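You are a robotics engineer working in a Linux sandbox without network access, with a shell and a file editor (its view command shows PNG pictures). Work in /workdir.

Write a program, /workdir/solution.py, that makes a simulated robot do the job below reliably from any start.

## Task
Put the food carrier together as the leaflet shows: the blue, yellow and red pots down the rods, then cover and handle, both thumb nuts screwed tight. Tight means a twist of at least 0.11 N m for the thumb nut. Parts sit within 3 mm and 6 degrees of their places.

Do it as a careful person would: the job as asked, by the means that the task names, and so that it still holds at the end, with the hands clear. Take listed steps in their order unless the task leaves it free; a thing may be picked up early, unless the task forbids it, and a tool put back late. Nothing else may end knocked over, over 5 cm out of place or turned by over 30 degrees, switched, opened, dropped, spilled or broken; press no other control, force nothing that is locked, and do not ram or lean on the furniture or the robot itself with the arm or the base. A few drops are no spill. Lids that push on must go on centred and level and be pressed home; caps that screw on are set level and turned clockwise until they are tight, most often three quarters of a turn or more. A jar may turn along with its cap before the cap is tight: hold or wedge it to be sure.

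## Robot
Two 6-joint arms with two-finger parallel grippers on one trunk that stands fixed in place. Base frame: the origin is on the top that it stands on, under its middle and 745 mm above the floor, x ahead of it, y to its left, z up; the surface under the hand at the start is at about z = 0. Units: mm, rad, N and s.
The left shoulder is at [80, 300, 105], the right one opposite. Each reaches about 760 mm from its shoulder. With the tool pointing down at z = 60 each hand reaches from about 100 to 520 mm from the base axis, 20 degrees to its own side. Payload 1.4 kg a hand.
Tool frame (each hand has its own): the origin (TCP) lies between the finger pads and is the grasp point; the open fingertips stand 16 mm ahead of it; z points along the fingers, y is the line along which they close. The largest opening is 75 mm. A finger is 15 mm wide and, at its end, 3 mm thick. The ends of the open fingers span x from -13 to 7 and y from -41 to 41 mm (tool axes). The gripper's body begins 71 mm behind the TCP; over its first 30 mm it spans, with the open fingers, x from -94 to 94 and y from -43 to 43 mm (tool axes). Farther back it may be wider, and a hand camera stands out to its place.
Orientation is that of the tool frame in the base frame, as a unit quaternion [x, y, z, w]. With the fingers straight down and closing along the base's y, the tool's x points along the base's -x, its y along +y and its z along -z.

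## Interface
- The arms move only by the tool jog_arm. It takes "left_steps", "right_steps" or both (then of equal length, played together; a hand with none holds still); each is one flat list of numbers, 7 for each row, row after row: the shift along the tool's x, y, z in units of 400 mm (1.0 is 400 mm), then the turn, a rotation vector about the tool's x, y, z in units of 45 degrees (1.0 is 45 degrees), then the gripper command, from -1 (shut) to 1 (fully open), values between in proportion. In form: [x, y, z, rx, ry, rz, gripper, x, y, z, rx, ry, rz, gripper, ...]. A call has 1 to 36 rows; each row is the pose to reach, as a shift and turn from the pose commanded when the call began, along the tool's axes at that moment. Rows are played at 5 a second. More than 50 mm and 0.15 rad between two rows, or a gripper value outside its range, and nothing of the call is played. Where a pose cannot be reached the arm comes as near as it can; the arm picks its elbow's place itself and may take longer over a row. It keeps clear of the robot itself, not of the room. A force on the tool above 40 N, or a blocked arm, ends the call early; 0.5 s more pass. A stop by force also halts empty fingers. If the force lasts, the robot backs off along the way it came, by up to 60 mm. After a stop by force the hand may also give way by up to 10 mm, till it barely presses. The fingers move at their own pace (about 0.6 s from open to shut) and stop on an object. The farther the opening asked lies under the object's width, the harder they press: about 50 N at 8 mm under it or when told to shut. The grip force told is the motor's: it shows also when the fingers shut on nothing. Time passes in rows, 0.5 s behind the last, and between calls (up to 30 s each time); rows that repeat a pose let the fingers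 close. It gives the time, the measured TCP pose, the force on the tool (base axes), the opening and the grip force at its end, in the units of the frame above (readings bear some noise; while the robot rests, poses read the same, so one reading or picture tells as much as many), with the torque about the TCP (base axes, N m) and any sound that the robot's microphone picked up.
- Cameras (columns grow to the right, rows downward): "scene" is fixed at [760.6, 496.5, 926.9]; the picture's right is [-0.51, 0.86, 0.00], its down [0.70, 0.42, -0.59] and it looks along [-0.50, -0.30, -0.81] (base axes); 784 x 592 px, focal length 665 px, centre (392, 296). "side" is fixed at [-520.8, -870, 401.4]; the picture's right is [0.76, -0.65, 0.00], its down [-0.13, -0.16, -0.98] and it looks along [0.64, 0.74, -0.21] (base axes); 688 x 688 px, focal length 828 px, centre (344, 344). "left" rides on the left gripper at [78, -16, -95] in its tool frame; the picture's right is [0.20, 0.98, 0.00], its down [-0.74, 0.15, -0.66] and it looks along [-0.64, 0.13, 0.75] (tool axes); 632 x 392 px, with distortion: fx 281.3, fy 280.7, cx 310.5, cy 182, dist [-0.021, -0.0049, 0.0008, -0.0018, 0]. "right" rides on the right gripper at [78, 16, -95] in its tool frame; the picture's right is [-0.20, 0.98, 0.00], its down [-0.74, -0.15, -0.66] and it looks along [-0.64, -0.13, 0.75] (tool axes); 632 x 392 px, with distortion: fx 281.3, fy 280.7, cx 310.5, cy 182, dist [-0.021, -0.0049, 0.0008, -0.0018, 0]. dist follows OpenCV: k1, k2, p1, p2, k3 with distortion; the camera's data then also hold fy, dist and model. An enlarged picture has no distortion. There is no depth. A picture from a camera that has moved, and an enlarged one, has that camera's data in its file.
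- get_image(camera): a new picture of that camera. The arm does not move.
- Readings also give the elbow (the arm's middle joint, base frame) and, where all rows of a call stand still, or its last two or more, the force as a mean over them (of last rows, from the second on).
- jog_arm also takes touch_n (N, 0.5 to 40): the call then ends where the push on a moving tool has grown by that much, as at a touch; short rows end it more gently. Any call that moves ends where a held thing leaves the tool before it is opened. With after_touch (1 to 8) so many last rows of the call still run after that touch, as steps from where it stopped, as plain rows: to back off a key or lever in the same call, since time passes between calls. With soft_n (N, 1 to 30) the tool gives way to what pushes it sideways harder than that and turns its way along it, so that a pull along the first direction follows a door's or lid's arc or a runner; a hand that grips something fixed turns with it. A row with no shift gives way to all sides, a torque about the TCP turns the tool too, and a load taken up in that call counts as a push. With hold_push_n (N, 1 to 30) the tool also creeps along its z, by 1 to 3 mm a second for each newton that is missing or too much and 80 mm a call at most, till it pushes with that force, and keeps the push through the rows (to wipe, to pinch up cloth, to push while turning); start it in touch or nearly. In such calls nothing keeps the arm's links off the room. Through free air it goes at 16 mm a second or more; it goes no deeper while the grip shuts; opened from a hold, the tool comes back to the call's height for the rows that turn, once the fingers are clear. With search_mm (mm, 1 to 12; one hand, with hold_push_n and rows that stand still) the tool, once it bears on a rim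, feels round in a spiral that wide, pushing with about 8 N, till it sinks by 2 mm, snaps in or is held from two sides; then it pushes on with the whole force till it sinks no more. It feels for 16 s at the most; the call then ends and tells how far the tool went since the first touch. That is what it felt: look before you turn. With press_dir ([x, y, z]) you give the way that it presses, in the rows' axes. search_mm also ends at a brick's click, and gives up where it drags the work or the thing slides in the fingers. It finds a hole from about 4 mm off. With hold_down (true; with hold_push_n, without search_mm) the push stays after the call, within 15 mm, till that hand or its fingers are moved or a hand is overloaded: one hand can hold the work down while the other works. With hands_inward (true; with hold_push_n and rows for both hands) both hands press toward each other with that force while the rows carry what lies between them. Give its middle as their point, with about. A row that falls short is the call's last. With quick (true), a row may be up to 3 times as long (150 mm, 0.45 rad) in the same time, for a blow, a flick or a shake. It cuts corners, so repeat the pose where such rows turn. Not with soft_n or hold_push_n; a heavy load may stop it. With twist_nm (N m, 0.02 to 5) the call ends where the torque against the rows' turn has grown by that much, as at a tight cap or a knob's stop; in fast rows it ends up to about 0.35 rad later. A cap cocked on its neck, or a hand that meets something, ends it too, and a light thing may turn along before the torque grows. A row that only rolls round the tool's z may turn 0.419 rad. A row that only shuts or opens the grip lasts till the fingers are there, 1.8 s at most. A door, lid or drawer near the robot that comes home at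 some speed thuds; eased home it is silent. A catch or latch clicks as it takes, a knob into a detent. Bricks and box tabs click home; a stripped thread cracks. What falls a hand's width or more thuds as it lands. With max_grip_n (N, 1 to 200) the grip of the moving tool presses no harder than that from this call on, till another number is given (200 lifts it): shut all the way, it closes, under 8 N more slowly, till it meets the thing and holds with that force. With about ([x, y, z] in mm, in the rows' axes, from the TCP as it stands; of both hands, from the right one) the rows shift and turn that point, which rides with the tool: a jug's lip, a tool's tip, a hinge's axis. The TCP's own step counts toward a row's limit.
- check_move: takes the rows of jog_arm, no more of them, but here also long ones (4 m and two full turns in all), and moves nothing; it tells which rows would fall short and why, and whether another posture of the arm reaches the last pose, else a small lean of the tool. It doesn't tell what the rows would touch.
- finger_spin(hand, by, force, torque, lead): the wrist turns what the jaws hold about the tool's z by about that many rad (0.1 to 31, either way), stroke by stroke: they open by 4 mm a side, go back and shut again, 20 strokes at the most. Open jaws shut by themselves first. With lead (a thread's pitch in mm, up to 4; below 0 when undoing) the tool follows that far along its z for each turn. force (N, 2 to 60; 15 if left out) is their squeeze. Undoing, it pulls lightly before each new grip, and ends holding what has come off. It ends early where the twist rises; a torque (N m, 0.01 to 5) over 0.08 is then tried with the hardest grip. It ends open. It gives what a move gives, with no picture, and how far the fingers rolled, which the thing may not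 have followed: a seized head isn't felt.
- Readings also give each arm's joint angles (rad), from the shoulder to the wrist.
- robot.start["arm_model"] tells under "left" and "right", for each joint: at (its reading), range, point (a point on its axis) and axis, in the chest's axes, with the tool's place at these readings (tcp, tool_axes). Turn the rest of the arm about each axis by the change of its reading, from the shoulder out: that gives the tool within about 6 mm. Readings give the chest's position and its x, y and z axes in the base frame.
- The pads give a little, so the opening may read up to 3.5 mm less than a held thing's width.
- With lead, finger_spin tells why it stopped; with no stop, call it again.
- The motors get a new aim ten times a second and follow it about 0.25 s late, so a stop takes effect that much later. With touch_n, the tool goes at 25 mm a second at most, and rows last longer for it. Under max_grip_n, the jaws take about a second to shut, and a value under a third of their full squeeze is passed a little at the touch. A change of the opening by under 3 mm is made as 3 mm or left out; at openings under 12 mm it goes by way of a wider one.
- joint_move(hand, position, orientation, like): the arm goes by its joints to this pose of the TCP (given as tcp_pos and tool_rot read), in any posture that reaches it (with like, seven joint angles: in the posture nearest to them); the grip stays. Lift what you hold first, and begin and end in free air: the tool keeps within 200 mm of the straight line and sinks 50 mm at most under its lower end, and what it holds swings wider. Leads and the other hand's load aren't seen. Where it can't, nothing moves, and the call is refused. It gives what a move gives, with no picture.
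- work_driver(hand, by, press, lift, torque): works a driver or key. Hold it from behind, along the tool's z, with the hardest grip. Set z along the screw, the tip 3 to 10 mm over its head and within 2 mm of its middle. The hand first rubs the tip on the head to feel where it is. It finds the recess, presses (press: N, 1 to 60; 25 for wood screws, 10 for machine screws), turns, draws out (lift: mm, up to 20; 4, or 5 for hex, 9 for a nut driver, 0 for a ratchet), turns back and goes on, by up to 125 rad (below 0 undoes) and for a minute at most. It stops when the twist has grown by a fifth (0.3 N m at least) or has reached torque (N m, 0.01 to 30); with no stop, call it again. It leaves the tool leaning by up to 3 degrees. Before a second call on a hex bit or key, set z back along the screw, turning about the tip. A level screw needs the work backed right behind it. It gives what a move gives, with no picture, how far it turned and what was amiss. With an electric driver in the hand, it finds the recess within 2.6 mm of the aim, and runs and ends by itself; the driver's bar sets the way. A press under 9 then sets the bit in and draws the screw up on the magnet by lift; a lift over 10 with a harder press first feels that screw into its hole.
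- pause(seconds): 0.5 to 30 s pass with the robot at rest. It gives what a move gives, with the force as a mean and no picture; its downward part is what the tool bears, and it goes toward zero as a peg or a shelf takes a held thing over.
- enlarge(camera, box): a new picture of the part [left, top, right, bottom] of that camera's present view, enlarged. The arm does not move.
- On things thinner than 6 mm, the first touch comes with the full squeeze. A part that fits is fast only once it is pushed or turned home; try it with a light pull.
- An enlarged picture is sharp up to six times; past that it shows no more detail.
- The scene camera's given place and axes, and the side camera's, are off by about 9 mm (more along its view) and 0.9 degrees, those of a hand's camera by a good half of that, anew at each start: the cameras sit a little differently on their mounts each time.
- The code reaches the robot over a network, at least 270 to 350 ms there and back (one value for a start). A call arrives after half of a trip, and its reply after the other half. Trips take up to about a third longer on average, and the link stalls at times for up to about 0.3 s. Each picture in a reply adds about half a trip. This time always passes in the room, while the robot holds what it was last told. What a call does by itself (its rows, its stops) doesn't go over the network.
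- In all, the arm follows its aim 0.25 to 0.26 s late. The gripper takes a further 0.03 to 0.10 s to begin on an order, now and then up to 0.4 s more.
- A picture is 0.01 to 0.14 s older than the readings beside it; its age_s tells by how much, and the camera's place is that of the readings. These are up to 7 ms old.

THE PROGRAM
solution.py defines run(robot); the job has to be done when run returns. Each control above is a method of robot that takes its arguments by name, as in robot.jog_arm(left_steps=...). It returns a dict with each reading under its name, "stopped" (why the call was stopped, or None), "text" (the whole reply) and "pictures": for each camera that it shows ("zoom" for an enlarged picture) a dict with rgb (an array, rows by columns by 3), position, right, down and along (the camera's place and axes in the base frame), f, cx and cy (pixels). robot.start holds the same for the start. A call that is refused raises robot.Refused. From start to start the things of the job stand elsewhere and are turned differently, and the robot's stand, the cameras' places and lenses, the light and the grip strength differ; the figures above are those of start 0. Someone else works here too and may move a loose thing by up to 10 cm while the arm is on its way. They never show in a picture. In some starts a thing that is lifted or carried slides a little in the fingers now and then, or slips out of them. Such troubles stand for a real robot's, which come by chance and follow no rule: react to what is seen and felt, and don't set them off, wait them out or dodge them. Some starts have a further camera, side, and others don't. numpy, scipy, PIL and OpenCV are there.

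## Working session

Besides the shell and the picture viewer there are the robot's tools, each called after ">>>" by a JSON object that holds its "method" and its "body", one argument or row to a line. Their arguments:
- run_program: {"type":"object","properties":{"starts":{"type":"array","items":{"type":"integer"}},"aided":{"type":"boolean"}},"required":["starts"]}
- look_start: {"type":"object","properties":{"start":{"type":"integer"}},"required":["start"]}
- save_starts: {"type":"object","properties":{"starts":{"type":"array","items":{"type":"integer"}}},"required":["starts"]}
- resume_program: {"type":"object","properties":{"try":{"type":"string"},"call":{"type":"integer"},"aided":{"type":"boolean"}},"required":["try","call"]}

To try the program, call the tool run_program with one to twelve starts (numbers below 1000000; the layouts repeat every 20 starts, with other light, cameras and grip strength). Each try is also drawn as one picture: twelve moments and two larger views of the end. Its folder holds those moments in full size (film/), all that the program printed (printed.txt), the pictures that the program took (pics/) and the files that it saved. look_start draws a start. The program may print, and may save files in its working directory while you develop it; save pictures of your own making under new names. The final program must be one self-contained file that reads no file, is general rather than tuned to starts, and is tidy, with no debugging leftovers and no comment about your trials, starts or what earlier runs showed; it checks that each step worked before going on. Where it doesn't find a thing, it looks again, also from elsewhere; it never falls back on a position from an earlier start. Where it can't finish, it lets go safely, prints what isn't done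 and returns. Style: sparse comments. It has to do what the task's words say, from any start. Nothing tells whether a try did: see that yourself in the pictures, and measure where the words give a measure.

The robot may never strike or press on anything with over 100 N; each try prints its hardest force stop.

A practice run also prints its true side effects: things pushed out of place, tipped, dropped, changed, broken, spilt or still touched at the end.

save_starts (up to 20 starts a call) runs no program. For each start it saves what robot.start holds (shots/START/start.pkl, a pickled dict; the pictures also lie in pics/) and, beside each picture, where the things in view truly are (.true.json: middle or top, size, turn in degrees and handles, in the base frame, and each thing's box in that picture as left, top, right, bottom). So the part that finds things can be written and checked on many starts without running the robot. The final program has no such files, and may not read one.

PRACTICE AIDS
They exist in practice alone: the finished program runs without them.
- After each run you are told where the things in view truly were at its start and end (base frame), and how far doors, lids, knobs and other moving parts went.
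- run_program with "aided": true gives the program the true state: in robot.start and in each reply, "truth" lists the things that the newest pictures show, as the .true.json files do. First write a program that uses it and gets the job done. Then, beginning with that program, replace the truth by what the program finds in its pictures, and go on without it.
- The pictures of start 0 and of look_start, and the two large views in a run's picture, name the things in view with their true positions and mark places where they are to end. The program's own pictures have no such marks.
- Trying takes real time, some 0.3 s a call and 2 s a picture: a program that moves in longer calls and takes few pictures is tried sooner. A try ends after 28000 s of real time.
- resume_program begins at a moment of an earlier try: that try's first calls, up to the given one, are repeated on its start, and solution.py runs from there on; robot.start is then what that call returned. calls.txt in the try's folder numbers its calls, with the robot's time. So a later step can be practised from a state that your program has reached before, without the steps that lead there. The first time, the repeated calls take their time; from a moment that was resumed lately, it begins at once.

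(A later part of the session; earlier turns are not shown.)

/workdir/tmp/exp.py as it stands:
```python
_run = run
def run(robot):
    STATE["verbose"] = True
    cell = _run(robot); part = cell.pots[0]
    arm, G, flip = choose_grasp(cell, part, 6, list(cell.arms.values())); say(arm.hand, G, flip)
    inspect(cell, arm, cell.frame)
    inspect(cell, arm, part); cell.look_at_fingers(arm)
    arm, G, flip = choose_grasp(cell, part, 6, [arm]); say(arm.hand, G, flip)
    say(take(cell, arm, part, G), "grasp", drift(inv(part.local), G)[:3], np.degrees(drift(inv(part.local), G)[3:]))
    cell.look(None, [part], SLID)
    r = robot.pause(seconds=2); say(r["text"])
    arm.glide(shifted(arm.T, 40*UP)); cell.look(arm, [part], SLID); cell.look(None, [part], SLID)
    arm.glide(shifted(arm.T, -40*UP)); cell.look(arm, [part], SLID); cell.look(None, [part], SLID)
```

```bash
cd /workdir && ls && wc -l src/*.py tmp/hooks.py tmp/exp.py
```

```text
__pycache__
build.sh
old
pics
runs
shots
solution.py
src
start0
tmp
  144 src/a_base.py
  304 src/b_see.py
  157 src/c_parts.py
  266 src/d_belief.py
  200 src/e_cell.py
   98 src/f_find.py
   93 src/g_job.py
   43 tmp/hooks.py
   13 tmp/exp.py
 1318 total
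```

```bash
cd /workdir && cat src/a_base.py src/b_see.py
```

```text
import functools
import math

import cv2
import numpy as np
from scipy import ndimage
from scipy.linalg import block_diag
from scipy.spatial import ConvexHull
from scipy.spatial.distance import cdist
from scipy.spatial.transform import Rotation

UP = np.array([0.0, 0.0, 1.0])
SIDE = {"left": 1, "right": -1}
OTHER = {"left": "right", "right": "left"}
JOINT_LOW = np.array([-2.583, -1.535, 0.035, -1.535, -1.535, -2.059])
JOINT_HIGH = np.array([2.583, 2.059, 3.054, 1.535, 1.535, 2.059])


# ---------------------------------------------------------------- geometry

def turn(v):
    return cv2.Rodrigues(np.asarray(v, float))[0]


def rotvec(R):
    return Rotation.from_matrix(R).as_rotvec()


def rx(a):
    c, s = math.cos(a), math.sin(a)
    return np.array([[1, 0, 0], [0, c, -s], [0, s, c]])


def ry(a):
    c, s = math.cos(a), math.sin(a)
    return np.array([[c, 0, s], [0, 1, 0], [-s, 0, c]])


def rz(a):
    c, s = math.cos(a), math.sin(a)
    return np.array([[c, -s, 0], [s, c, 0], [0, 0, 1]])


def pose(p=(0, 0, 0), R=None):
    T = np.eye(4)
    T[:3, 3] = p
    if R is not None:
        T[:3, :3] = R
    return T


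def inv(T):
    return pose(-T[:3, :3].T @ T[:3, 3], T[:3, :3].T)


def at(T, p):
    return np.asarray(p, float) @ T[:3, :3].T + T[:3, 3]


def shifted(T, d):
    return pose(T[:3, 3] + d, T[:3, :3])


def turned(T, v, about):
    R = turn(v)
    return pose(about + R @ (T[:3, 3] - about), R @ T[:3, :3])


def blend(A, B, t):
    R = A[:3, :3] @ turn(t * rotvec(A[:3, :3].T @ B[:3, :3]))
    return pose(A[:3, 3] + t * (B[:3, 3] - A[:3, 3]), R)


def gap(A, B):
    return norm(A[:3, 3] - B[:3, 3]), norm(rotvec(A[:3, :3].T @ B[:3, :3]))


def carry(r):
    """Turns a small shift and turn about a point into the same motion about the point r beyond it."""
    M = np.eye(6)
    M[:3, 3:] = np.cross(r, np.eye(3))
    return M


def norm(v):
    return float(np.linalg.norm(v))


def unit(v):
    return np.asarray(v, float) / norm(v)


def wrap(a, period=2 * math.pi):
    return (a + period / 2) % period - period / 2


def yaw_of(T):
    return math.atan2(T[1, 0], T[0, 0])


def tilt_of(T):
    return math.acos(min(1.0, T[2, 2]))


# -------------------------------------------------------------- kinematics
# Joints: base yaw, shoulder, elbow, wrist pitch, wrist yaw, roll; the same signs for both arms.

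def links(hand, q):
    frames = [pose([60, 300 * SIDE[hand], 105], rz(q[0]))]
    for offset, R in (([20, 0, 0], ry(q[1])), ([0, 0, 264], ry(q[2])), ([-60, 0, 245], ry(q[3])),
                      ([0, 0, 74.1], rx(q[4])), ([0, 0, 0], rz(q[5])), ([44, 0, 166.25], None)):
        frames.append(frames[-1] @ pose(offset, R))
    return frames


def forward(hand, q):
    return links(hand, q)[-1]


def inverse(hand, T):
    """Joint angles for a tool pose, regardless of their limits; None beyond the arm's length."""
    w = at(T, [-44, 0, -166.25]) - [60, 300 * SIDE[hand], 105]
    q0 = math.atan2(w[1], w[0])
    M = rz(-q0) @ T[:3, :3]
    q4 = -math.asin(max(-1.0, min(1.0, M[1, 2])))
    pitch = math.atan2(M[0, 2], M[2, 2]) % (2 * math.pi)
    q5 = math.atan2(M[1, 0], M[1, 1])
    r = math.hypot(w[0], w[1]) - 20 - 74.1 * math.sin(pitch)
    h = w[2] - 74.1 * math.cos(pitch)
    fore = math.hypot(60, 245)
    c = (r * r + h * h - 264 ** 2 - fore ** 2) / (2 * 264 * fore)
    if abs(c) > 1:
        return None
    bend = math.acos(c)
    q1 = math.atan2(r, h) - math.atan2(fore * math.sin(bend), 264 + fore * c)
    q2 = bend + math.atan2(60, 245)
    return np.array([q0, q1, q2, wrap(pitch - q1 - q2), q4, q5])


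def slack(q):
    """How far a posture is from the nearest joint limit or from a stretched elbow."""
    if q is None:
        return -1.0
    return float(min((q - JOINT_LOW).min(), (JOINT_HIGH - q).min(), q[2] - 0.55))


# ------------------------------------------------------------------ vision
# Parts are found by fitting the outlines of their models to colour edges.

ANY, DARK, LIGHT, GREY = range(4)


def hull(points, grow=0.0):
    planes = np.unique(ConvexHull(np.asarray(points, float)).equations.round(5), axis=0)
    planes[:, 3] -= grow
    return planes


def drum(x, r, z0, z1, sides=12):
    a = np.arange(sides) * 2 * math.pi / sides
    return [(x + r * math.cos(t), r * math.sin(t), z) for t in a for z in (z0, z1)]


def brick(xs, ys, zs):
    return [(x, y, z) for x in xs for y in ys for z in zs]


class Shape:
    """A model: outline samples, solids that hide things, upright posts to steer clear of, balls that fill it."""

    def __init__(self, plane=0.0, posts=(), balls=()):
        # Columns: centre, tangent, inward, tube radius, weight, look of the inner side, far side only.
        self.rows = np.zeros((0, 13))
        self.solids = []
        self.plane = plane
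        self.posts = np.array(posts, float)
        self.balls = np.array(balls, float)

    def add(self, centres, tangents, inward, radius, weight, look, far=False):
        n = len(centres)
        cols = [centres, np.broadcast_to(tangents, (n, 3)), np.broadcast_to(inward, (n, 3)),
                np.tile([radius, weight, look, far], (n, 1))]
        self.rows = np.vstack([self.rows, np.hstack(cols)])

    def ring(self, x, z, r, n, weight=1.0, look=ANY, tube=0.0, facing=0.0, span=math.pi, far=False):
        a = facing + span * ((np.arange(n) + 0.5) * 2 / n - 1)
        out = np.c_[np.cos(a), np.sin(a), 0 * a]
        for radius in ((tube, -tube) if tube and not far else (tube,)):
            self.add([x, 0, z] + r * out, np.cross(UP, out), -out, radius, weight, look, far)

    def line(self, a, b, n, weight=1.0, look=ANY, tube=0.0, inward=(0, 0, 0)):
        a, b = np.array(a, float), np.array(b, float)
        centres = a + np.outer((np.arange(n) + 0.5) / n, b - a)
        for radius in ((tube, -tube) if tube else (0.0,)):
            self.add(centres, unit(b - a), inward, radius, weight, look)

    def solid(self, points, grow=-0.4):
        self.solids.append(hull(points, grow))

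    def blocks(self, T):
        return [(T, planes) for planes in self.solids]

    def outline(self, eye):
        """Points, tangents and inward directions of the outline as seen from eye (own frame)."""
        c, t, inward, radius = self.rows[:, :3], self.rows[:, 3:6], self.rows[:, 6:9], self.rows[:, 9:10]
        v = eye - c
        v -= t * (v * t).sum(1, keepdims=True)
        d = np.linalg.norm(v, axis=1, keepdims=True) + 1e-9
        v /= d
        s = np.minimum(np.abs(radius) / d, 1.0)
        side = np.cross(t, v) * np.sign(radius)
        return c + np.abs(radius) * (side * np.sqrt(1 - s * s) + v * s), t, np.where(radius != 0, -side, inward)


def spread(xy, z, tilt, yaw):
    return np.diag(np.square([xy, xy, z, tilt, tilt, yaw]))


def nudge(T, d):
    return pose(T[:3, 3] + d[:3], turn(d[3:]) @ T[:3, :3])


def drift(T, start):
    return np.r_[T[:3, 3] - start[:3, 3], rotvec(T[:3, :3] @ start[:3, :3].T)]


def camera_pose(pic):
    u, _, vt = np.linalg.svd(np.c_[pic["right"], pic["down"], pic["along"]])
    return pose(pic["position"], u @ vt)


def colour_planes(rgb, blur):
    r, g, b = cv2.split(cv2.GaussianBlur(rgb.astype(np.float32), (0, 0), blur))
    return cv2.merge([(r + g + b) / 3, 1.1 * (r - b), 1.1 * (g - (r + b) / 2)])


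def sample(image, uv):
    uv = uv.astype(np.float32)
    return cv2.remap(image, uv[..., 0], uv[..., 1], cv2.INTER_LINEAR, borderMode=cv2.BORDER_REPLICATE)


class Lens:
    """A pinhole camera at pose T."""

    def __init__(self, pic):
        self.T = camera_pose(pic)
        self.f = np.array([pic["f"], pic.get("fy", pic["f"])], float)
        self.c = np.array([pic["cx"], pic["cy"]], float) - 0.5
        self.size = np.array(np.shape(pic["rgb"])[1::-1])

    def project(self, X):
        x = at(inv(self.T), X)
        z = np.maximum(x[..., 2:], 1.0)
        return x[..., :2] / z * self.f + self.c, z[..., 0]

    def shows(self, X, border=3):
        uv, depth = self.project(X)
        return (depth > 20) & (uv > border).all(-1) & (uv < self.size - 1 - border).all(-1)


class View(Lens):
    """An undistorted picture; blocks are convex solids that hide things in it."""

    def __init__(self, pic):
        super().__init__(pic)
        self.blocks = []
        self.rgb = np.asarray(pic["rgb"])
        self.image = colour_planes(self.rgb, 0.8)
        self.grain = float(np.median(np.linalg.norm(self.image[::4, 2:] - self.image[::4, :-2], axis=-1))) / 2


def hidden(X, eye, blocks):
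    out = np.zeros(len(X), bool)
    for T, planes in blocks:
        back = inv(T)
        start = at(back, X) @ planes[:, :3].T + planes[:, 3]
        end = planes[:, :3] @ at(back, eye) + planes[:, 3]
        t = start / np.where(start == end, 1e-9, start - end)
        enter = np.where(start > 0, np.where(end > 0, 2.0, t), 0.0).max(1)
        leave = np.where((start <= 0) & (end > 0), t, 1.0).min(1)
        out |= enter < leave
    return out


class Trace:
    """The visible outline of a shape at pose T in a view, and the edges found across it."""

    def __init__(self, view, shape, T):
        self.view, self.shape, self.T = view, shape, T
        eye = view.T[:3, 3]
        rows, local = shape.rows, at(inv(T), eye)
        P, t, inward = shape.outline(local)
        X, R = at(T, P), T[:3, :3]
        uv, depth = view.project(X)
        along = view.project(X + 0.1 * t @ R.T)[0] - uv
        length = np.linalg.norm(along, axis=1) + 1e-9
        along /= length[:, None]
        normal = np.c_[along[:, 1], -along[:, 0]]
        normal[((view.project(X + 0.1 * inward @ R.T)[0] - uv) * normal).sum(1) > 0] *= -1
        scale = view.f[0] / depth
        squash = np.minimum(length / (0.1 * scale), 1.0)
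        keep = (squash > 0.2) & ((rows[:, 12] == 0) | (((local - P) * rows[:, 6:9]).sum(1) > 0))
        keep[keep] = ~hidden(X[keep], eye, shape.blocks(T))
        whole = rows[keep, 10].sum()
        keep &= view.shows(X)
        keep[keep] = ~hidden(X[keep], eye, view.blocks)
        self.index = np.flatnonzero(keep)
        self.share = rows[keep, 10].sum() / (whole + 1e-9)
        self.P, self.uv, self.along, self.normal = P[keep], uv[keep], along[keep], normal[keep]
        self.scale = scale[keep]
        self.weight = rows[keep, 10] * squash[keep]
        self.look = rows[keep, 11]
        self.match = np.zeros(len(self.P))

    def response(self, grad, level, grain):
        """Edge strength from the colour change going outward, by the look that the inner side should have."""
        look = self.look.reshape((-1,) + (1,) * (grad.ndim - 2))
        size = np.sqrt(np.maximum((grad * grad).sum(-1) - 2.5 * grain * grain, 0))
        light = grad[..., 0]
        warmer = grad[..., 1] - light * level[..., 1] / (level[..., 0] + 5)
        size = np.select([look == DARK, look == LIGHT, look == GREY],
                         [np.where(light > 0, size, 0.25 * size), np.where(light < 0, size, 0.25 * size),
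                          np.where(warmer > 0, size, 0.5 * size)], size)
        return size / (level[..., 0] + 25)

    def find_edges(self, reach):
        """Keeps the strongest few edges within reach (mm) of every sample."""
        n = int(np.clip(reach * np.median(self.scale), 3, 40)) + 2
        across = np.arange(-n, n + 1)
        uv = self.uv[:, None] + across[None, :, None] * self.normal[:, None]
        profile = sum(sample(self.view.image, uv + k * self.along[:, None]) for k in (-1.5, 0, 1.5)) / 3
        s = self.response((profile[:, 2:] - profile[:, :-2]) / 2, profile[:, 1:-1], self.view.grain)
        a, b, c = s[:, :-2], s[:, 1:-1], s[:, 2:]
        peak = np.where((b > a) & (b >= c), b, 0.0)
        offset = across[2:-2] + np.clip(0.5 * (a - c) / np.minimum(a - 2 * b + c, -1e-9), -0.5, 0.5)
        best = np.argsort(-peak, axis=1)[:, :4]
        self.offset = np.take_along_axis(offset, best, 1)
        strength = np.take_along_axis(peak, best, 1)
        self.strength = strength ** 2 / (strength ** 2 + 0.025 ** 2) * np.sqrt(strength / (strength[:, :1] + 1e-9))

    def terms(self, blur):
        """Residuals (px), weights and gradients by the pose, edges being assigned within blur (mm)."""
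        view = self.view
        X = at(self.T, self.P)
        uv, depth = view.project(X)
        miss = ((uv - self.uv) * self.normal).sum(1)[:, None] - self.offset
        sigma = np.hypot(blur * self.scale, 0.7)
        p = self.strength * np.exp(-0.5 * (miss / sigma[:, None]) ** 2)
        total = p.sum(1) + 1e-9
        self.match = total / (total + 0.15)
        a = np.c_[self.normal * view.f, -(self.normal * (uv - view.c)).sum(1)] / depth[:, None] @ view.T[:3, :3].T
        noise = np.hypot(0.25 * self.scale, 0.8)
        return (p * miss).sum(1) / total, self.weight * self.match / noise ** 2, np.c_[a, np.cross(X - self.T[:3, 3], a)]

    def quality(self):
        return float((self.weight * self.match).sum() / (self.weight.sum() + 2.0))

    def shifts(self, reach, count):
        """The few shifts (px), up to reach, at which the outline matches the picture best."""
        step = max(1.0, reach / 22, 0.5 * np.median(self.scale))
        level = cv2.GaussianBlur(self.view.image, (0, 0), 0.6 * step)
        n = int(reach / step) + 1
        grid = step * np.stack(np.meshgrid(*[np.arange(-n, n + 1)] * 2), -1)
        uv = self.uv[:, None] + grid.reshape(1, -1, 2)
        y, x, base = (sample(im, uv) for im in (*np.gradient(level, axis=(0, 1)), level))
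        across = self.response(x * self.normal[:, :1, None] + y * self.normal[:, 1:, None], base, 0.0)
        askew = np.linalg.norm(x * self.along[:, :1, None] + y * self.along[:, 1:, None], axis=-1)
        s = np.maximum(across - 1.5 * askew / (base[..., 0] + 25), 0) * (0.5 + 0.5 * step)
        return [grid[k] for k in peaks((self.weight @ (s / (s + 0.04))).reshape(grid.shape[:2]), count)]


def peaks(score, count, apart=5):
    found = np.argwhere(score == ndimage.maximum_filter(score, apart))
    return [tuple(k) for k in found[np.argsort(-score[tuple(found.T)])][:count]]


def fit(view, shape, T, prior, cov, reach):
    """Moves the shape from T onto edges up to reach (mm) away, under a Gaussian prior; returns the last trace."""
    info = np.linalg.inv(cov)
    for r in [reach] + [r for r in (6.0, 3.0, 1.5) if r < reach * 0.7] + [0.8]:
        trace = Trace(view, shape, T)
        trace.cov, trace.surprise = cov, 0.0
        if len(trace.P) < 12:
            break
        trace.find_edges(1.5 * r)
        for blur in r * np.array([0.6, 0.5, 0.42, 0.35, 0.3, 0.25, 0.25]):
            miss, w, J = trace.terms(blur)
            w = w / (1 + blur * blur)
            H = info + J.T @ (J * w[:, None])
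            trace.T = T = nudge(T, -np.linalg.solve(H, info @ drift(T, prior) + J.T @ (w * miss)))
        d = drift(T, prior)
        trace.cov, trace.surprise = np.linalg.inv(H), math.sqrt(d @ info @ d)
    return trace


def lock(view, shape, T, cov):
    """The best fit of a shape that is expected at T with that covariance."""
    first = Trace(view, shape, T)
    if len(first.P) < 12:
        return fit(view, shape, T, T, cov, 1.0)
    middle = at(T, first.P).mean(0)
    lever = view.T[:3, :2].T @ carry(middle - T[:3, 3])[:3]
    sideways = lever @ cov @ lever.T
    wander = 3 * math.sqrt(np.linalg.eigvalsh(sideways)[-1])
    twist = 2.5 * math.sqrt(np.linalg.eigvalsh(cov[3:, 3:])[-1]) * np.linalg.norm(np.ptp(first.P, axis=0)) / 2
    if wander < 2.5:
        return fit(view, shape, T, T, cov, float(np.clip(wander + twist, 1.5, 8.0)))
    scale = np.median(first.scale)
    starts = [nudge(T, cov @ lever.T @ np.linalg.solve(sideways, shift / scale))
              for shift in first.shifts(wander * scale, 3)]
    fits = [fit(view, shape, start, T, cov, float(np.clip(twist, 2.5, 8.0))) for start in starts]
    return max(fits, key=lambda t: t.quality() - 0.003 * t.surprise ** 2)


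def candidates(view, shape, z, low, high, count):
    """Likely poses of a shape that stands at height z between the corners low and high, best first."""
    step, half = 2.0, 45
    xs, ys = (np.arange(a - half * step, b + half * step, step) for a, b in zip(low, high))
    X = np.stack(np.broadcast_arrays(xs[None], ys[:, None], z + shape.plane), -1)
    uv, depth = view.project(X)
    seen = view.shows(X)
    if not seen.any():
        return []
    flat = sample(colour_planes(view.rgb, max(0.6, 0.35 * step * view.f[0] / np.median(depth[seen]))), uv)
    gy, gx = np.gradient(flat, axis=(0, 1))
    power = (gx * gx + gy * gy).sum(-1) + (0.035 * (flat[..., 0] + 25)) ** 2
    field = [cv2.GaussianBlur(seen * g.sum(-1) / power, (0, 0), 0.7) for g in (gy * gy - gx * gx, -2 * gx * gy)]
    rows = shape.rows[(np.abs(shape.rows[:, 2] - shape.plane) < 5.5) & (np.abs(shape.rows[:, 5]) < 0.1)]
    yaws = np.radians(np.arange(0, 180, 5) if np.ptp(rows[:, 0]) > 40 else [0])
    scores = []
    for yaw in yaws:
        x, y = np.round(rows[:, :3] @ rz(yaw).T / step + half).astype(int).T[:2]
        angle = 2 * (np.arctan2(rows[:, 4], rows[:, 3]) + yaw)
        score = 0
        for channel, wave in zip(field, (np.cos(angle), np.sin(angle))):
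            stamp = np.zeros((2 * half + 1,) * 2, np.float32)
            np.add.at(stamp, (y, x), wave * rows[:, 10] / rows[:, 10].sum())
            score = score + cv2.matchTemplate(channel.astype(np.float32), stamp, cv2.TM_CCORR)
        scores.append(score)
    best = np.argmax(scores, 0)
    return [pose([xs[j + half], ys[i + half], z], rz(yaws[best[i, j]])) for i, j in peaks(np.max(scores, 0), count, 11)]


def colour(trace, points):
    """The median colour of those points of a fitted shape that are in sight; black if there are too few."""
    view, X = trace.view, at(trace.T, points)
    X = X[view.shows(X) & ~hidden(X, view.T[:3, 3], trace.shape.blocks(trace.T) + view.blocks)]
    return np.median(sample(view.rgb, view.project(X)[0][None])[0], 0) + 3.0 if len(X) > 2 else np.ones(3)
```

```bash
cd /workdir && cat src/c_parts.py src/d_belief.py
```

```text
# ------------------------------------------------------------ part models
# Each in its own frame: z up from its underside, x along the line of the two rods.

PITCH = 72.0
ROD_TOP = 153.0
TRAY = 5.0


def add_lugs(s, z0, z1):
    for k, facing in ((1, 0.0), (-1, math.pi)):
        x = k * PITCH
        s.ring(x, z1, 8.5, 18, 1.0, GREY, facing=facing, span=2.3)
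        s.ring(x, z1, 3.9, 12)
        s.ring(x, z0, 8.5, 14, 0.4, facing=facing, span=2.3)
        s.line((x, 0, z0), (x, 0, z1), 4, 0.5, tube=8.5)
        s.solid(drum(x, 8.5, z0, z1))


def round_posts(radius, top, lug_top):
    return [(0, 0, top, radius)] + [(k * PITCH, 0, lug_top, 8.5) for k in (1, -1)]


def round_balls(z, r, lug_z):
    return ([(x, y, z, r) for x, y, _ in drum(0, 61 - r, 0, 0, 10)[::2] + [(0, 0, 0)]]
            + [(k * PITCH, 0, lug_z, 10) for k in (1, -1)])


def pot_shape():
    s = Shape(41.0, round_posts(61, 43, 39.3), round_balls(21, 25, 33))
    s.ring(0, 42.0, 59.27, 90, 0.8, DARK, tube=0.98)
    s.line((0, 0, 6), (0, 0, 38), 10, 0.6, tube=59.95)
    s.ring(0, 4.6, 59.95, 70, 0.4)
    add_lugs(s, 27.3, 39.3)
    s.solid(drum(0, 60, 4.2, 40.6, 24))
    return s


def cover_shape():
    s = Shape(10.0, round_posts(61, 9, 14.1) + [(0, 0, 29, 12)], round_balls(10, 16, 10))
    s.ring(0, 9.0, 60.25, 100, 1.0, LIGHT)
    add_lugs(s, 6.1, 14.1)
    s.line((0, 0, 17), (0, 0, 26), 4, 1.0, DARK, tube=11.7)
    s.ring(0, 26.3, 9.1, 24, 1.0, DARK, tube=2.6, far=True)
    s.ring(0, 16.0, 11.7, 20, 0.3, DARK)
    s.ring(0, 9.0, 8.6, 16, 0.5, DARK)
    s.solid(drum(0, 60, 4, 9, 24))
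    s.solid(drum(0, 11.5, 16, 26.3, 16) + drum(0, 9, 28, 29, 16))
    s.solid(drum(0, 8.6, 8, 18))
    for k in (1, -1):
        s.solid(brick((k * 56, k * 64), (-5, 5), (6, 13)), 0.5)
    return s


def handle_shape():
    posts = [(k * 33.5, y, 54, 2.5) for k in (1, -1) for y in (-9, -4.5, 0, 4.5, 9)]
    posts += [(x, 0, 54, 8.5) for x in (-24, -12, 0, 12, 24)] + [(x, 0, 4, 11.8) for x in (-72, -60, -46, 46, 60, 72)]
    s = Shape(4.0, posts, [(x, 0, 6, 13) for x in (-72, -54, -36, 36, 54, 72)] + [(x, 0, 40, 18) for x in (-25, 0, 25)])
    for k, facing in ((1, 0.0), (-1, math.pi)):
        x, outer, inner = k * PITCH, k * 34.7, k * 32.2
        s.ring(x, 4, 11.8, 16, 1.0, GREY, facing=facing, span=math.pi / 2)
        s.ring(x, 0, 11.8, 16, 0.3, facing=facing, span=math.pi / 2)
        s.ring(x, 4, 3.85, 12)
        for j in (1, -1):
            s.line((outer, j * 11, 4), (x, j * 11, 4), 10, 1.0, GREY, inward=(0, -j, 0))
            for side in (outer, inner):
                s.line((side, j * 11, 4), (side, j * 11, 54), 12, 0.5)
        for side in (outer, inner):
            s.line((side, -11, 54), (side, 11, 54), 8, 0.7)
        s.solid(brick((inner, outer), (-11, 11), (0, 54)))
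        s.solid(brick((inner,), (-11, 11), (0, 4)) + drum(x, 11.3, 0, 4))
    s.line((-30, 0, 45.2), (30, 0, 45.2), 18, 1.0, tube=8.2)
    s.solid([(z, y, 45.2 + x) for x, y, z in drum(0, 8.2, -33, 33)])
    return s


def frame_shape():
    s = Shape(6.0, round_posts(58, 6, 6) + [(k * PITCH, 0, ROD_TOP, 3) for k in (1, -1)])
    for facing in (math.pi / 2, -math.pi / 2):
        s.ring(0, 6, 57.95, 45, 1.0, GREY, facing=facing, span=1.4)
        s.ring(0, 0, 57.95, 45, 0.25, facing=facing, span=1.4)
    for k in (1, -1):
        x = k * PITCH
        for j in (1, -1):
            s.line((k * 58, j * 9, 5.5), (k * 81, j * 9, 5.5), 7, 1.0, GREY, inward=(0, -j, 0))
        s.line((k * 81, -9, 5.5), (k * 81, 9, 5.5), 6, 1.0, GREY, inward=(-k, 0, 0))
        s.line((x, 0, 8), (x, 0, 138), 34, 0.6, tube=2.92)
        s.line((x, 0, 138), (x, 0, 151), 7, 1.5, tube=2.84)
        s.ring(x, ROD_TOP, 2.0, 10, 1.2)
        s.solid(drum(x, 2.6, 4, 151, 8) + drum(x, 1.7, 152, 152.7, 8), -0.2)
    s.solid(drum(0, 58, 0, 6, 24))
    s.solid(brick((-81, 81), (-9, 9), (0, 5.5)))
    return s


def nut_shape():
    s = Shape(16.0, [(0, 0, 16, 13)], [(0, 0, 9, 14)])
    s.ring(0, 16, 3.2, 12, 1.5, DARK)
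    s.ring(0, 16, 12.0, 30)
    s.ring(0, 5.1, 13.0, 30, 0.6)
    s.line((0, 0, 5.5), (0, 0, 14.5), 6, tube=13.05)
    s.solid(drum(0, 12.7, 5.1, 15, 16) + drum(0, 12, 15.5, 16, 16))
    return s


POT, COVER, HANDLE, FRAME, NUT = pot_shape(), cover_shape(), handle_shape(), frame_shape(), nut_shape()


def fingertip_shape(opening):
    """The open fingers as the hand's own camera sees them, in the tool frame."""
    back = ((12, 2.85), (5, 4.1), (-3, 5.55), (-10, 6.8), (-15, 8.4), (-20, 10.55), (-26, 13.1))
    far = ((12, -7.3), (5, -13.6), (0, -17.7), (-10, -24.5), (-22, -32.9))
    s = Shape()
    for k in (1, -1):
        y = k * opening / 2
        for (z0, t0), (z1, t1) in zip(back, back[1:]):
            s.line((7.25, y + k * t0, z0), (7.25, y + k * t1, z1), 5, 1.0, DARK, inward=(0, -k, 0))
        for (z0, x0), (z1, x1) in zip(far, far[1:]):
            s.line((x0, y, z0), (x1, y, z1), 6, 1.0, DARK, inward=(0, k, 0))
        s.line((7, y + k * 0.5, 15.3), (7, y + k * 2, 15.3), 3, 3.0, DARK, inward=(0, 0, -1))
        s.solid([(x, y + k * t, z) for z, end, thick in ((12, -3, 1.5), (0, -12, 3.5), (-26, -30, 9))
                 for x in (end, 4.5) for t in (0.6, thick)], -0.5)
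    return s


# Sections of a finger: z, x of its far edge, thickness. Its near edge is at x = 8.
FINGER = np.array([(16, -6, 2.5), (0, -21, 5), (-12, -36, 8), (-25, -54, 14), (-50, -94, 34), (-62, -94, 36)])


@functools.lru_cache(maxsize=None)
def hand_solids(side, opening):
    fingers = [[(x, k * (opening / 2 + y), z) for z, far, thick in part for x in (far, 8) for y in (0, thick)]
               for k in (1, -1) for part in (FINGER[:3], FINGER[2:])]
    body = [brick((-94, 10), (-45, 45), (-100, -60)), drum(-44, 36, -200, -100)]
    camera = [brick((10, 92), (-16 * side - 12, -16 * side + 12), (-116, -92))]
    return [hull(points, 1.0) for points in fingers + body + camera]


@functools.lru_cache(maxsize=None)
def hand_balls(side, opening):
    balls = []
    for z in (14.5, 11, 6, 0, -7, -15, -24, -34, -45, -55):
        far, thick = (np.interp(-z, -FINGER[:, 0], FINGER[:, k]) for k in (1, 2))
        r = thick / 2
        for x in np.linspace(far + r, 8 - r, 4):
            balls += [(x, k * (opening / 2 + r), z, r) for k in (1, -1)]
    balls += [(-44 + x, y, -84, 20) for x, y, _ in drum(0, 32, 0, 0, 10)[::2]]
    balls += [(-44, 0, -120, 40), (-44, 0, -166, 45)]
    balls += [(x, -16 * side * x / 80, -102, r) for x, r in ((20, 16), (42, 16), (62, 16), (80, 22))]
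    return np.array(balls, float)


# Balls along the upper arm, the forearm and the wrist, each with the index of its link.
LINK_BALLS = ([(1, (0, 0, z), 45) for z in range(0, 265, 44)]
              + [(2, (-60, 0, z), 42) for z in range(45, 246, 40)] + [(3, (0, 0, 40), 42)])
LINK_SOLIDS = [(1, hull(drum(0, 42, -30, 295))), (2, hull(drum(-60, 40, 10, 275))), (3, hull(drum(0, 42, 0, 105)))]


# -------------------------------------------------------------- estimation

class Belief:
    """One Gaussian over the errors of both arms, of the cameras and of the places of all parts."""

    def __init__(self):
        self.P = np.zeros((0, 0))
        self.members = []

    def enrol(self, member, cov):
        member.slot = slice(len(self.P), len(self.P) + len(cov))
        self.P = block_diag(self.P, cov)
        self.members.append(member)

    def relate(self, node, camera):
        """A node's pose, its derivative as the camera sees it, and its covariance in a picture."""
        (T, J), (C, K) = node.locate(), camera.locate()
        ray = T[:3, 3] - C[:3, 3]
        H = J - carry(ray) @ K
        scatter = spread(0.12, 0.12, 0.004, 0.002) + block_diag(0.004 ** 2 * np.outer(ray, ray), np.zeros((3, 3)))
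        return T, H, H @ self.P @ H.T + scatter

    def update(self, node, camera, trace):
        T, H, cov = self.relate(node, camera)
        C = camera.T
        gain = self.P @ H.T @ np.linalg.inv(cov)
        self.P += gain @ (trace.cov - cov) @ gain.T
        self.P = (self.P + self.P.T) / 2
        step = gain @ drift(trace.T, T)
        wanted = H @ step
        for _ in range(2):
            for member in self.members:
                member.absorb(step[member.slot])
            step = gain @ (wanted - drift(C @ inv(camera.T) @ node.T, T))


def both(T):
    return np.kron(np.eye(2), T[:3, :3])


class Node:
    """A frame whose pose in its parent (None: the base frame) is uncertain."""

    def __init__(self, belief, parent, local, cov):
        self.belief, self.parent, self.local = belief, parent, local
        belief.enrol(self, cov)

    @property
    def T(self):
        return self.parent.T @ self.local if self.parent else self.local

    def anchor(self):
        return self.parent.locate() if self.parent else (np.eye(4), np.zeros((6, len(self.belief.P))))

    def locate(self):
        """The pose and its derivative by the belief's state."""
        A, J = self.anchor()
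        T = A @ self.local
        J = carry(T[:3, 3] - A[:3, 3]) @ J
        J[:, self.slot] = both(A)
        return T, J

    def absorb(self, d):
        self.local = nudge(self.local, d)

    def attach(self, parent):
        T, J = self.locate()
        self.parent = parent
        A, K = self.anchor()
        change = np.eye(len(self.belief.P))
        change[self.slot] = both(A).T @ (J - carry(T[:3, 3] - A[:3, 3]) @ K)
        self.belief.P = change @ self.belief.P @ change.T
        self.local = inv(A) @ T

    def loosen(self, cov):
        R = both(self.anchor()[0])
        self.belief.P[self.slot, self.slot] += R.T @ cov @ R

    def restart(self, parent, local, cov):
        self.parent, self.local = parent, local
        self.belief.P[self.slot] = self.belief.P[:, self.slot] = 0
        self.belief.P[self.slot, self.slot] = cov


class Part(Node):
    def __init__(self, belief, name, shape, weight):
        super().__init__(belief, None, np.eye(4), np.eye(6))
        self.name, self.shape, self.weight = name, shape, weight
        self.known = False


# -------------------------------------------------------------------- arms

AXES = (2, 1, 1, 1, 0, 2)
FRICTION = np.radians([0.22, 0.5, 0.5, 0.58, 0.55, 0.4])
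BACKLASH = np.radians([0.15, 0.03, 0.01, 0.03, 0.08, 0.03])
STIFFNESS = np.array([80, 80, 80, 10, 10, 10]) * 1000.0
OFFSET = np.radians([0.25, 0.3, 0.4, 1.8, 1.3, 1.8])
WANDER = np.radians([0.06, 0.08, 0.06, 0.1, 0.1, 0.1])
FULL_OPENING = 75.0


class Trouble(Exception):
    """A step did not work out."""


class Arm:
    """An arm and, as a node, its tool. Postures are joint readings without the backlash."""

    def __init__(self, robot, belief, hand):
        self.robot, self.belief, self.hand = robot, belief, hand
        self.seat = pose([60, 300 * SIDE[hand], 0])
        self.base = Node(belief, None, self.seat @ pose(R=ry(-0.015)), spread(6, 3, 0.004, 0.003))
        self.errors = np.r_[0, 0.01, np.zeros(10)]
        belief.enrol(self, np.diag(np.r_[OFFSET, WANDER] ** 2))
        self.command = self.pose_in(robot.start)
        self.reading = inverse(hand, self.command)
        self.side, self.sag = np.zeros(6), np.zeros(6)
        self.q = self.reading.copy()
        self.opening = self.grip = robot.start[hand + "_finger_gap"]
        self.load = None
        self.lens = Lens(robot.start["pictures"][hand])
        self.mount = inv(self.command) @ self.lens.T
        slop = both(self.mount) @ spread(3.5, 7, 0.007, 0.007) @ both(self.mount).T
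        self.camera = Node(belief, self, self.mount, slop)

    def pose_in(self, reply):
        return pose(reply[self.hand + "_tcp_pos"], Rotation.from_quat(reply[self.hand + "_tool_rot"]).as_matrix())

    def frames(self, q):
        lift = self.base.local @ inv(self.seat)
        return [lift @ T for T in links(self.hand, q + self.errors[:6] + self.errors[6:])]

    def tool(self, q):
        return self.frames(q)[-1]

    def solve(self, T):
        q = inverse(self.hand, self.seat @ inv(self.base.local) @ T)
        return None if q is None else q - self.errors[:6] - self.errors[6:]

    def jacobian(self, q, point):
        frames = self.frames(q)
        axes = np.array([T[:3, k] for T, k in zip(frames, AXES)])
        return np.hstack([np.cross(axes, [point - T[:3, 3] for T in frames[:6]]), axes]).T

    @property
    def T(self):
        return self.tool(self.q)

    def locate(self):
        T, (B, J) = self.T, self.base.locate()
        J = carry(T[:3, 3] - B[:3, 3]) @ J
        J[:, self.slot] = np.tile(self.jacobian(self.q, T[:3, 3]), 2)
        return T, J

    def absorb(self, d):
        self.errors = self.errors + d

    def follow(self, reading):
        self.side = np.clip(self.side + (reading - self.reading) / BACKLASH, -1, 1)
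        self.reading = reading
        q = reading - BACKLASH * self.side
        keep = math.exp(-norm(q - self.q) / 0.6)
        self.q = q
        P, wander = self.belief.P, slice(self.slot.start + 6, self.slot.stop)
        self.errors[6:] *= keep
        P[wander] *= keep
        P[:, wander] *= keep
        P[wander, wander] += np.diag(WANDER ** 2) * (1 - keep * keep)

    def hear(self, reply):
        self.follow(inverse(self.hand, self.pose_in(reply)))
        self.opening = reply[self.hand + "_finger_gap"]
        self.reply = reply

    def droop(self, q):
        """What has to be added to a command for the soft joints to rest at q."""
        if not self.load:
            return self.sag
        centre = at(self.tool(q) @ self.load.local, self.load.shape.balls[:, :3].mean(0))
        return self.sag + self.load.weight * self.jacobian(q, centre)[2] / STIFFNESS

    def send(self, commands, **options):
        """Plays one row for each commanded posture; tells whether all were played."""
        for k in range(0, len(commands), 36):
            poses = [forward(self.hand, np.clip(q, JOINT_LOW, JOINT_HIGH)) for q in commands[k:k + 36]]
            rows = []
            for T in poses:
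                step = inv(self.command) @ T
                rows += [*step[:3, 3] / 400, *rotvec(step[:3, :3]) / (math.pi / 4), 2 * self.grip / FULL_OPENING - 1]
            reply = self.robot.jog_arm(**{self.hand + "_steps": [float(x) for x in rows]}, **options)
            self.command = poses[-1]
            if reply["stopped"] or "out of reach" in reply["text"]:
                self.hear(reply)
                self.command = forward(self.hand, self.reading + self.droop(self.q))
                return False
        self.pending = reply
        return True

    def play(self, path, free=True):
        """Moves through postures, leading each joint by its friction; a free move also teaches the sag."""
        commands, last, sense, side = [], self.q, np.zeros(6), self.side
        for q in path:
            sense = np.clip(sense + (q - last) / 0.002, -1, 1)
            side = np.where(np.abs(sense) > 0.5, np.sign(sense), side)
            commands.append(q + self.droop(q) + FRICTION * sense + BACKLASH * side)
            last = q
        if not self.send(commands + [commands[-1], commands[-1] - 0.7 * FRICTION * sense]):
            raise Trouble(f"the {self.hand} arm was stopped")
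        turned_back = np.ptp([self.q] + list(path), axis=0) > np.abs(last - self.q) + 0.01
        self.side = np.where(turned_back, side, self.side)
        self.reading = np.where(turned_back, inverse(self.hand, self.pose_in(self.pending)), self.reading)
        self.hear(self.pending)
        if free:
            self.sag = np.clip(self.sag + 0.5 * (last - self.q) * (np.abs(sense) > 0.9), -0.06, 0.06)

    def pace(self, corners, step):
        """Rows along a polyline of postures, at most step (mm) apart, easing in and out."""
        corners = np.array(corners)
        tools = [forward(self.hand, q) for q in corners]
        lengths = [max(gap(A, B)[0], 330 * gap(A, B)[1], 350 * np.abs(p - q).max(), 1e-6)
                   for A, B, p, q in zip(tools, tools[1:], corners, corners[1:])]
        marks = np.r_[0, np.cumsum(lengths)]
        n = math.ceil(marks[-1] / step) + (2 if marks[-1] > 6 else 1)
        speed = np.minimum(1, np.minimum(np.arange(1, n + 1) / 2, np.arange(n, 0, -1) / 3))
        along = marks[-1] * np.cumsum(speed) / speed.sum()
        return list(np.stack([np.interp(along, marks, column) for column in corners.T], 1))

    def sweep(self, A, B):
        """Postures along the straight line between two tool poses."""
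        n = math.ceil(max(gap(A, B)[0] / 12, gap(A, B)[1] / 0.08, 1))
        postures = [self.solve(blend(A, B, (k + 1) / n)) for k in range(n)]
        if min(map(slack, postures)) < 0:
            raise Trouble(f"the {self.hand} arm cannot reach")
        return postures

    def glide(self, T, step=20.0, free=True):
        self.play(self.pace([self.q] + self.sweep(self.T, T), step), free)

    def settle(self, T, within, tries=4):
        for _ in range(tries):
            shift, angle = gap(self.T, T)
            if shift + 60 * angle < within:
                break
            self.glide(T, 10.0)

        self.grip = opening
        self.send([inverse(self.hand, self.command)] * 3)
        self.hear(self.pending)

    def blocks(self, q, opening):
        frames = self.frames(q)
        return ([(frames[-1], planes) for planes in hand_solids(SIDE[self.hand], round(opening))]
                + [(frames[k], planes) for k, planes in LINK_SOLIDS])

    def balls(self, q, opening):
        """Balls (centre, radius) that fill the hand, and those that fill the links."""
        frames, hand = self.frames(q), hand_balls(SIDE[self.hand], round(opening))
        return placed(frames[-1], hand), np.array([(*at(frames[k], p), r) for k, p, r in LINK_BALLS])


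def placed(T, balls):
    return np.c_[at(T, balls[:, :3]), balls[:, 3]]
```

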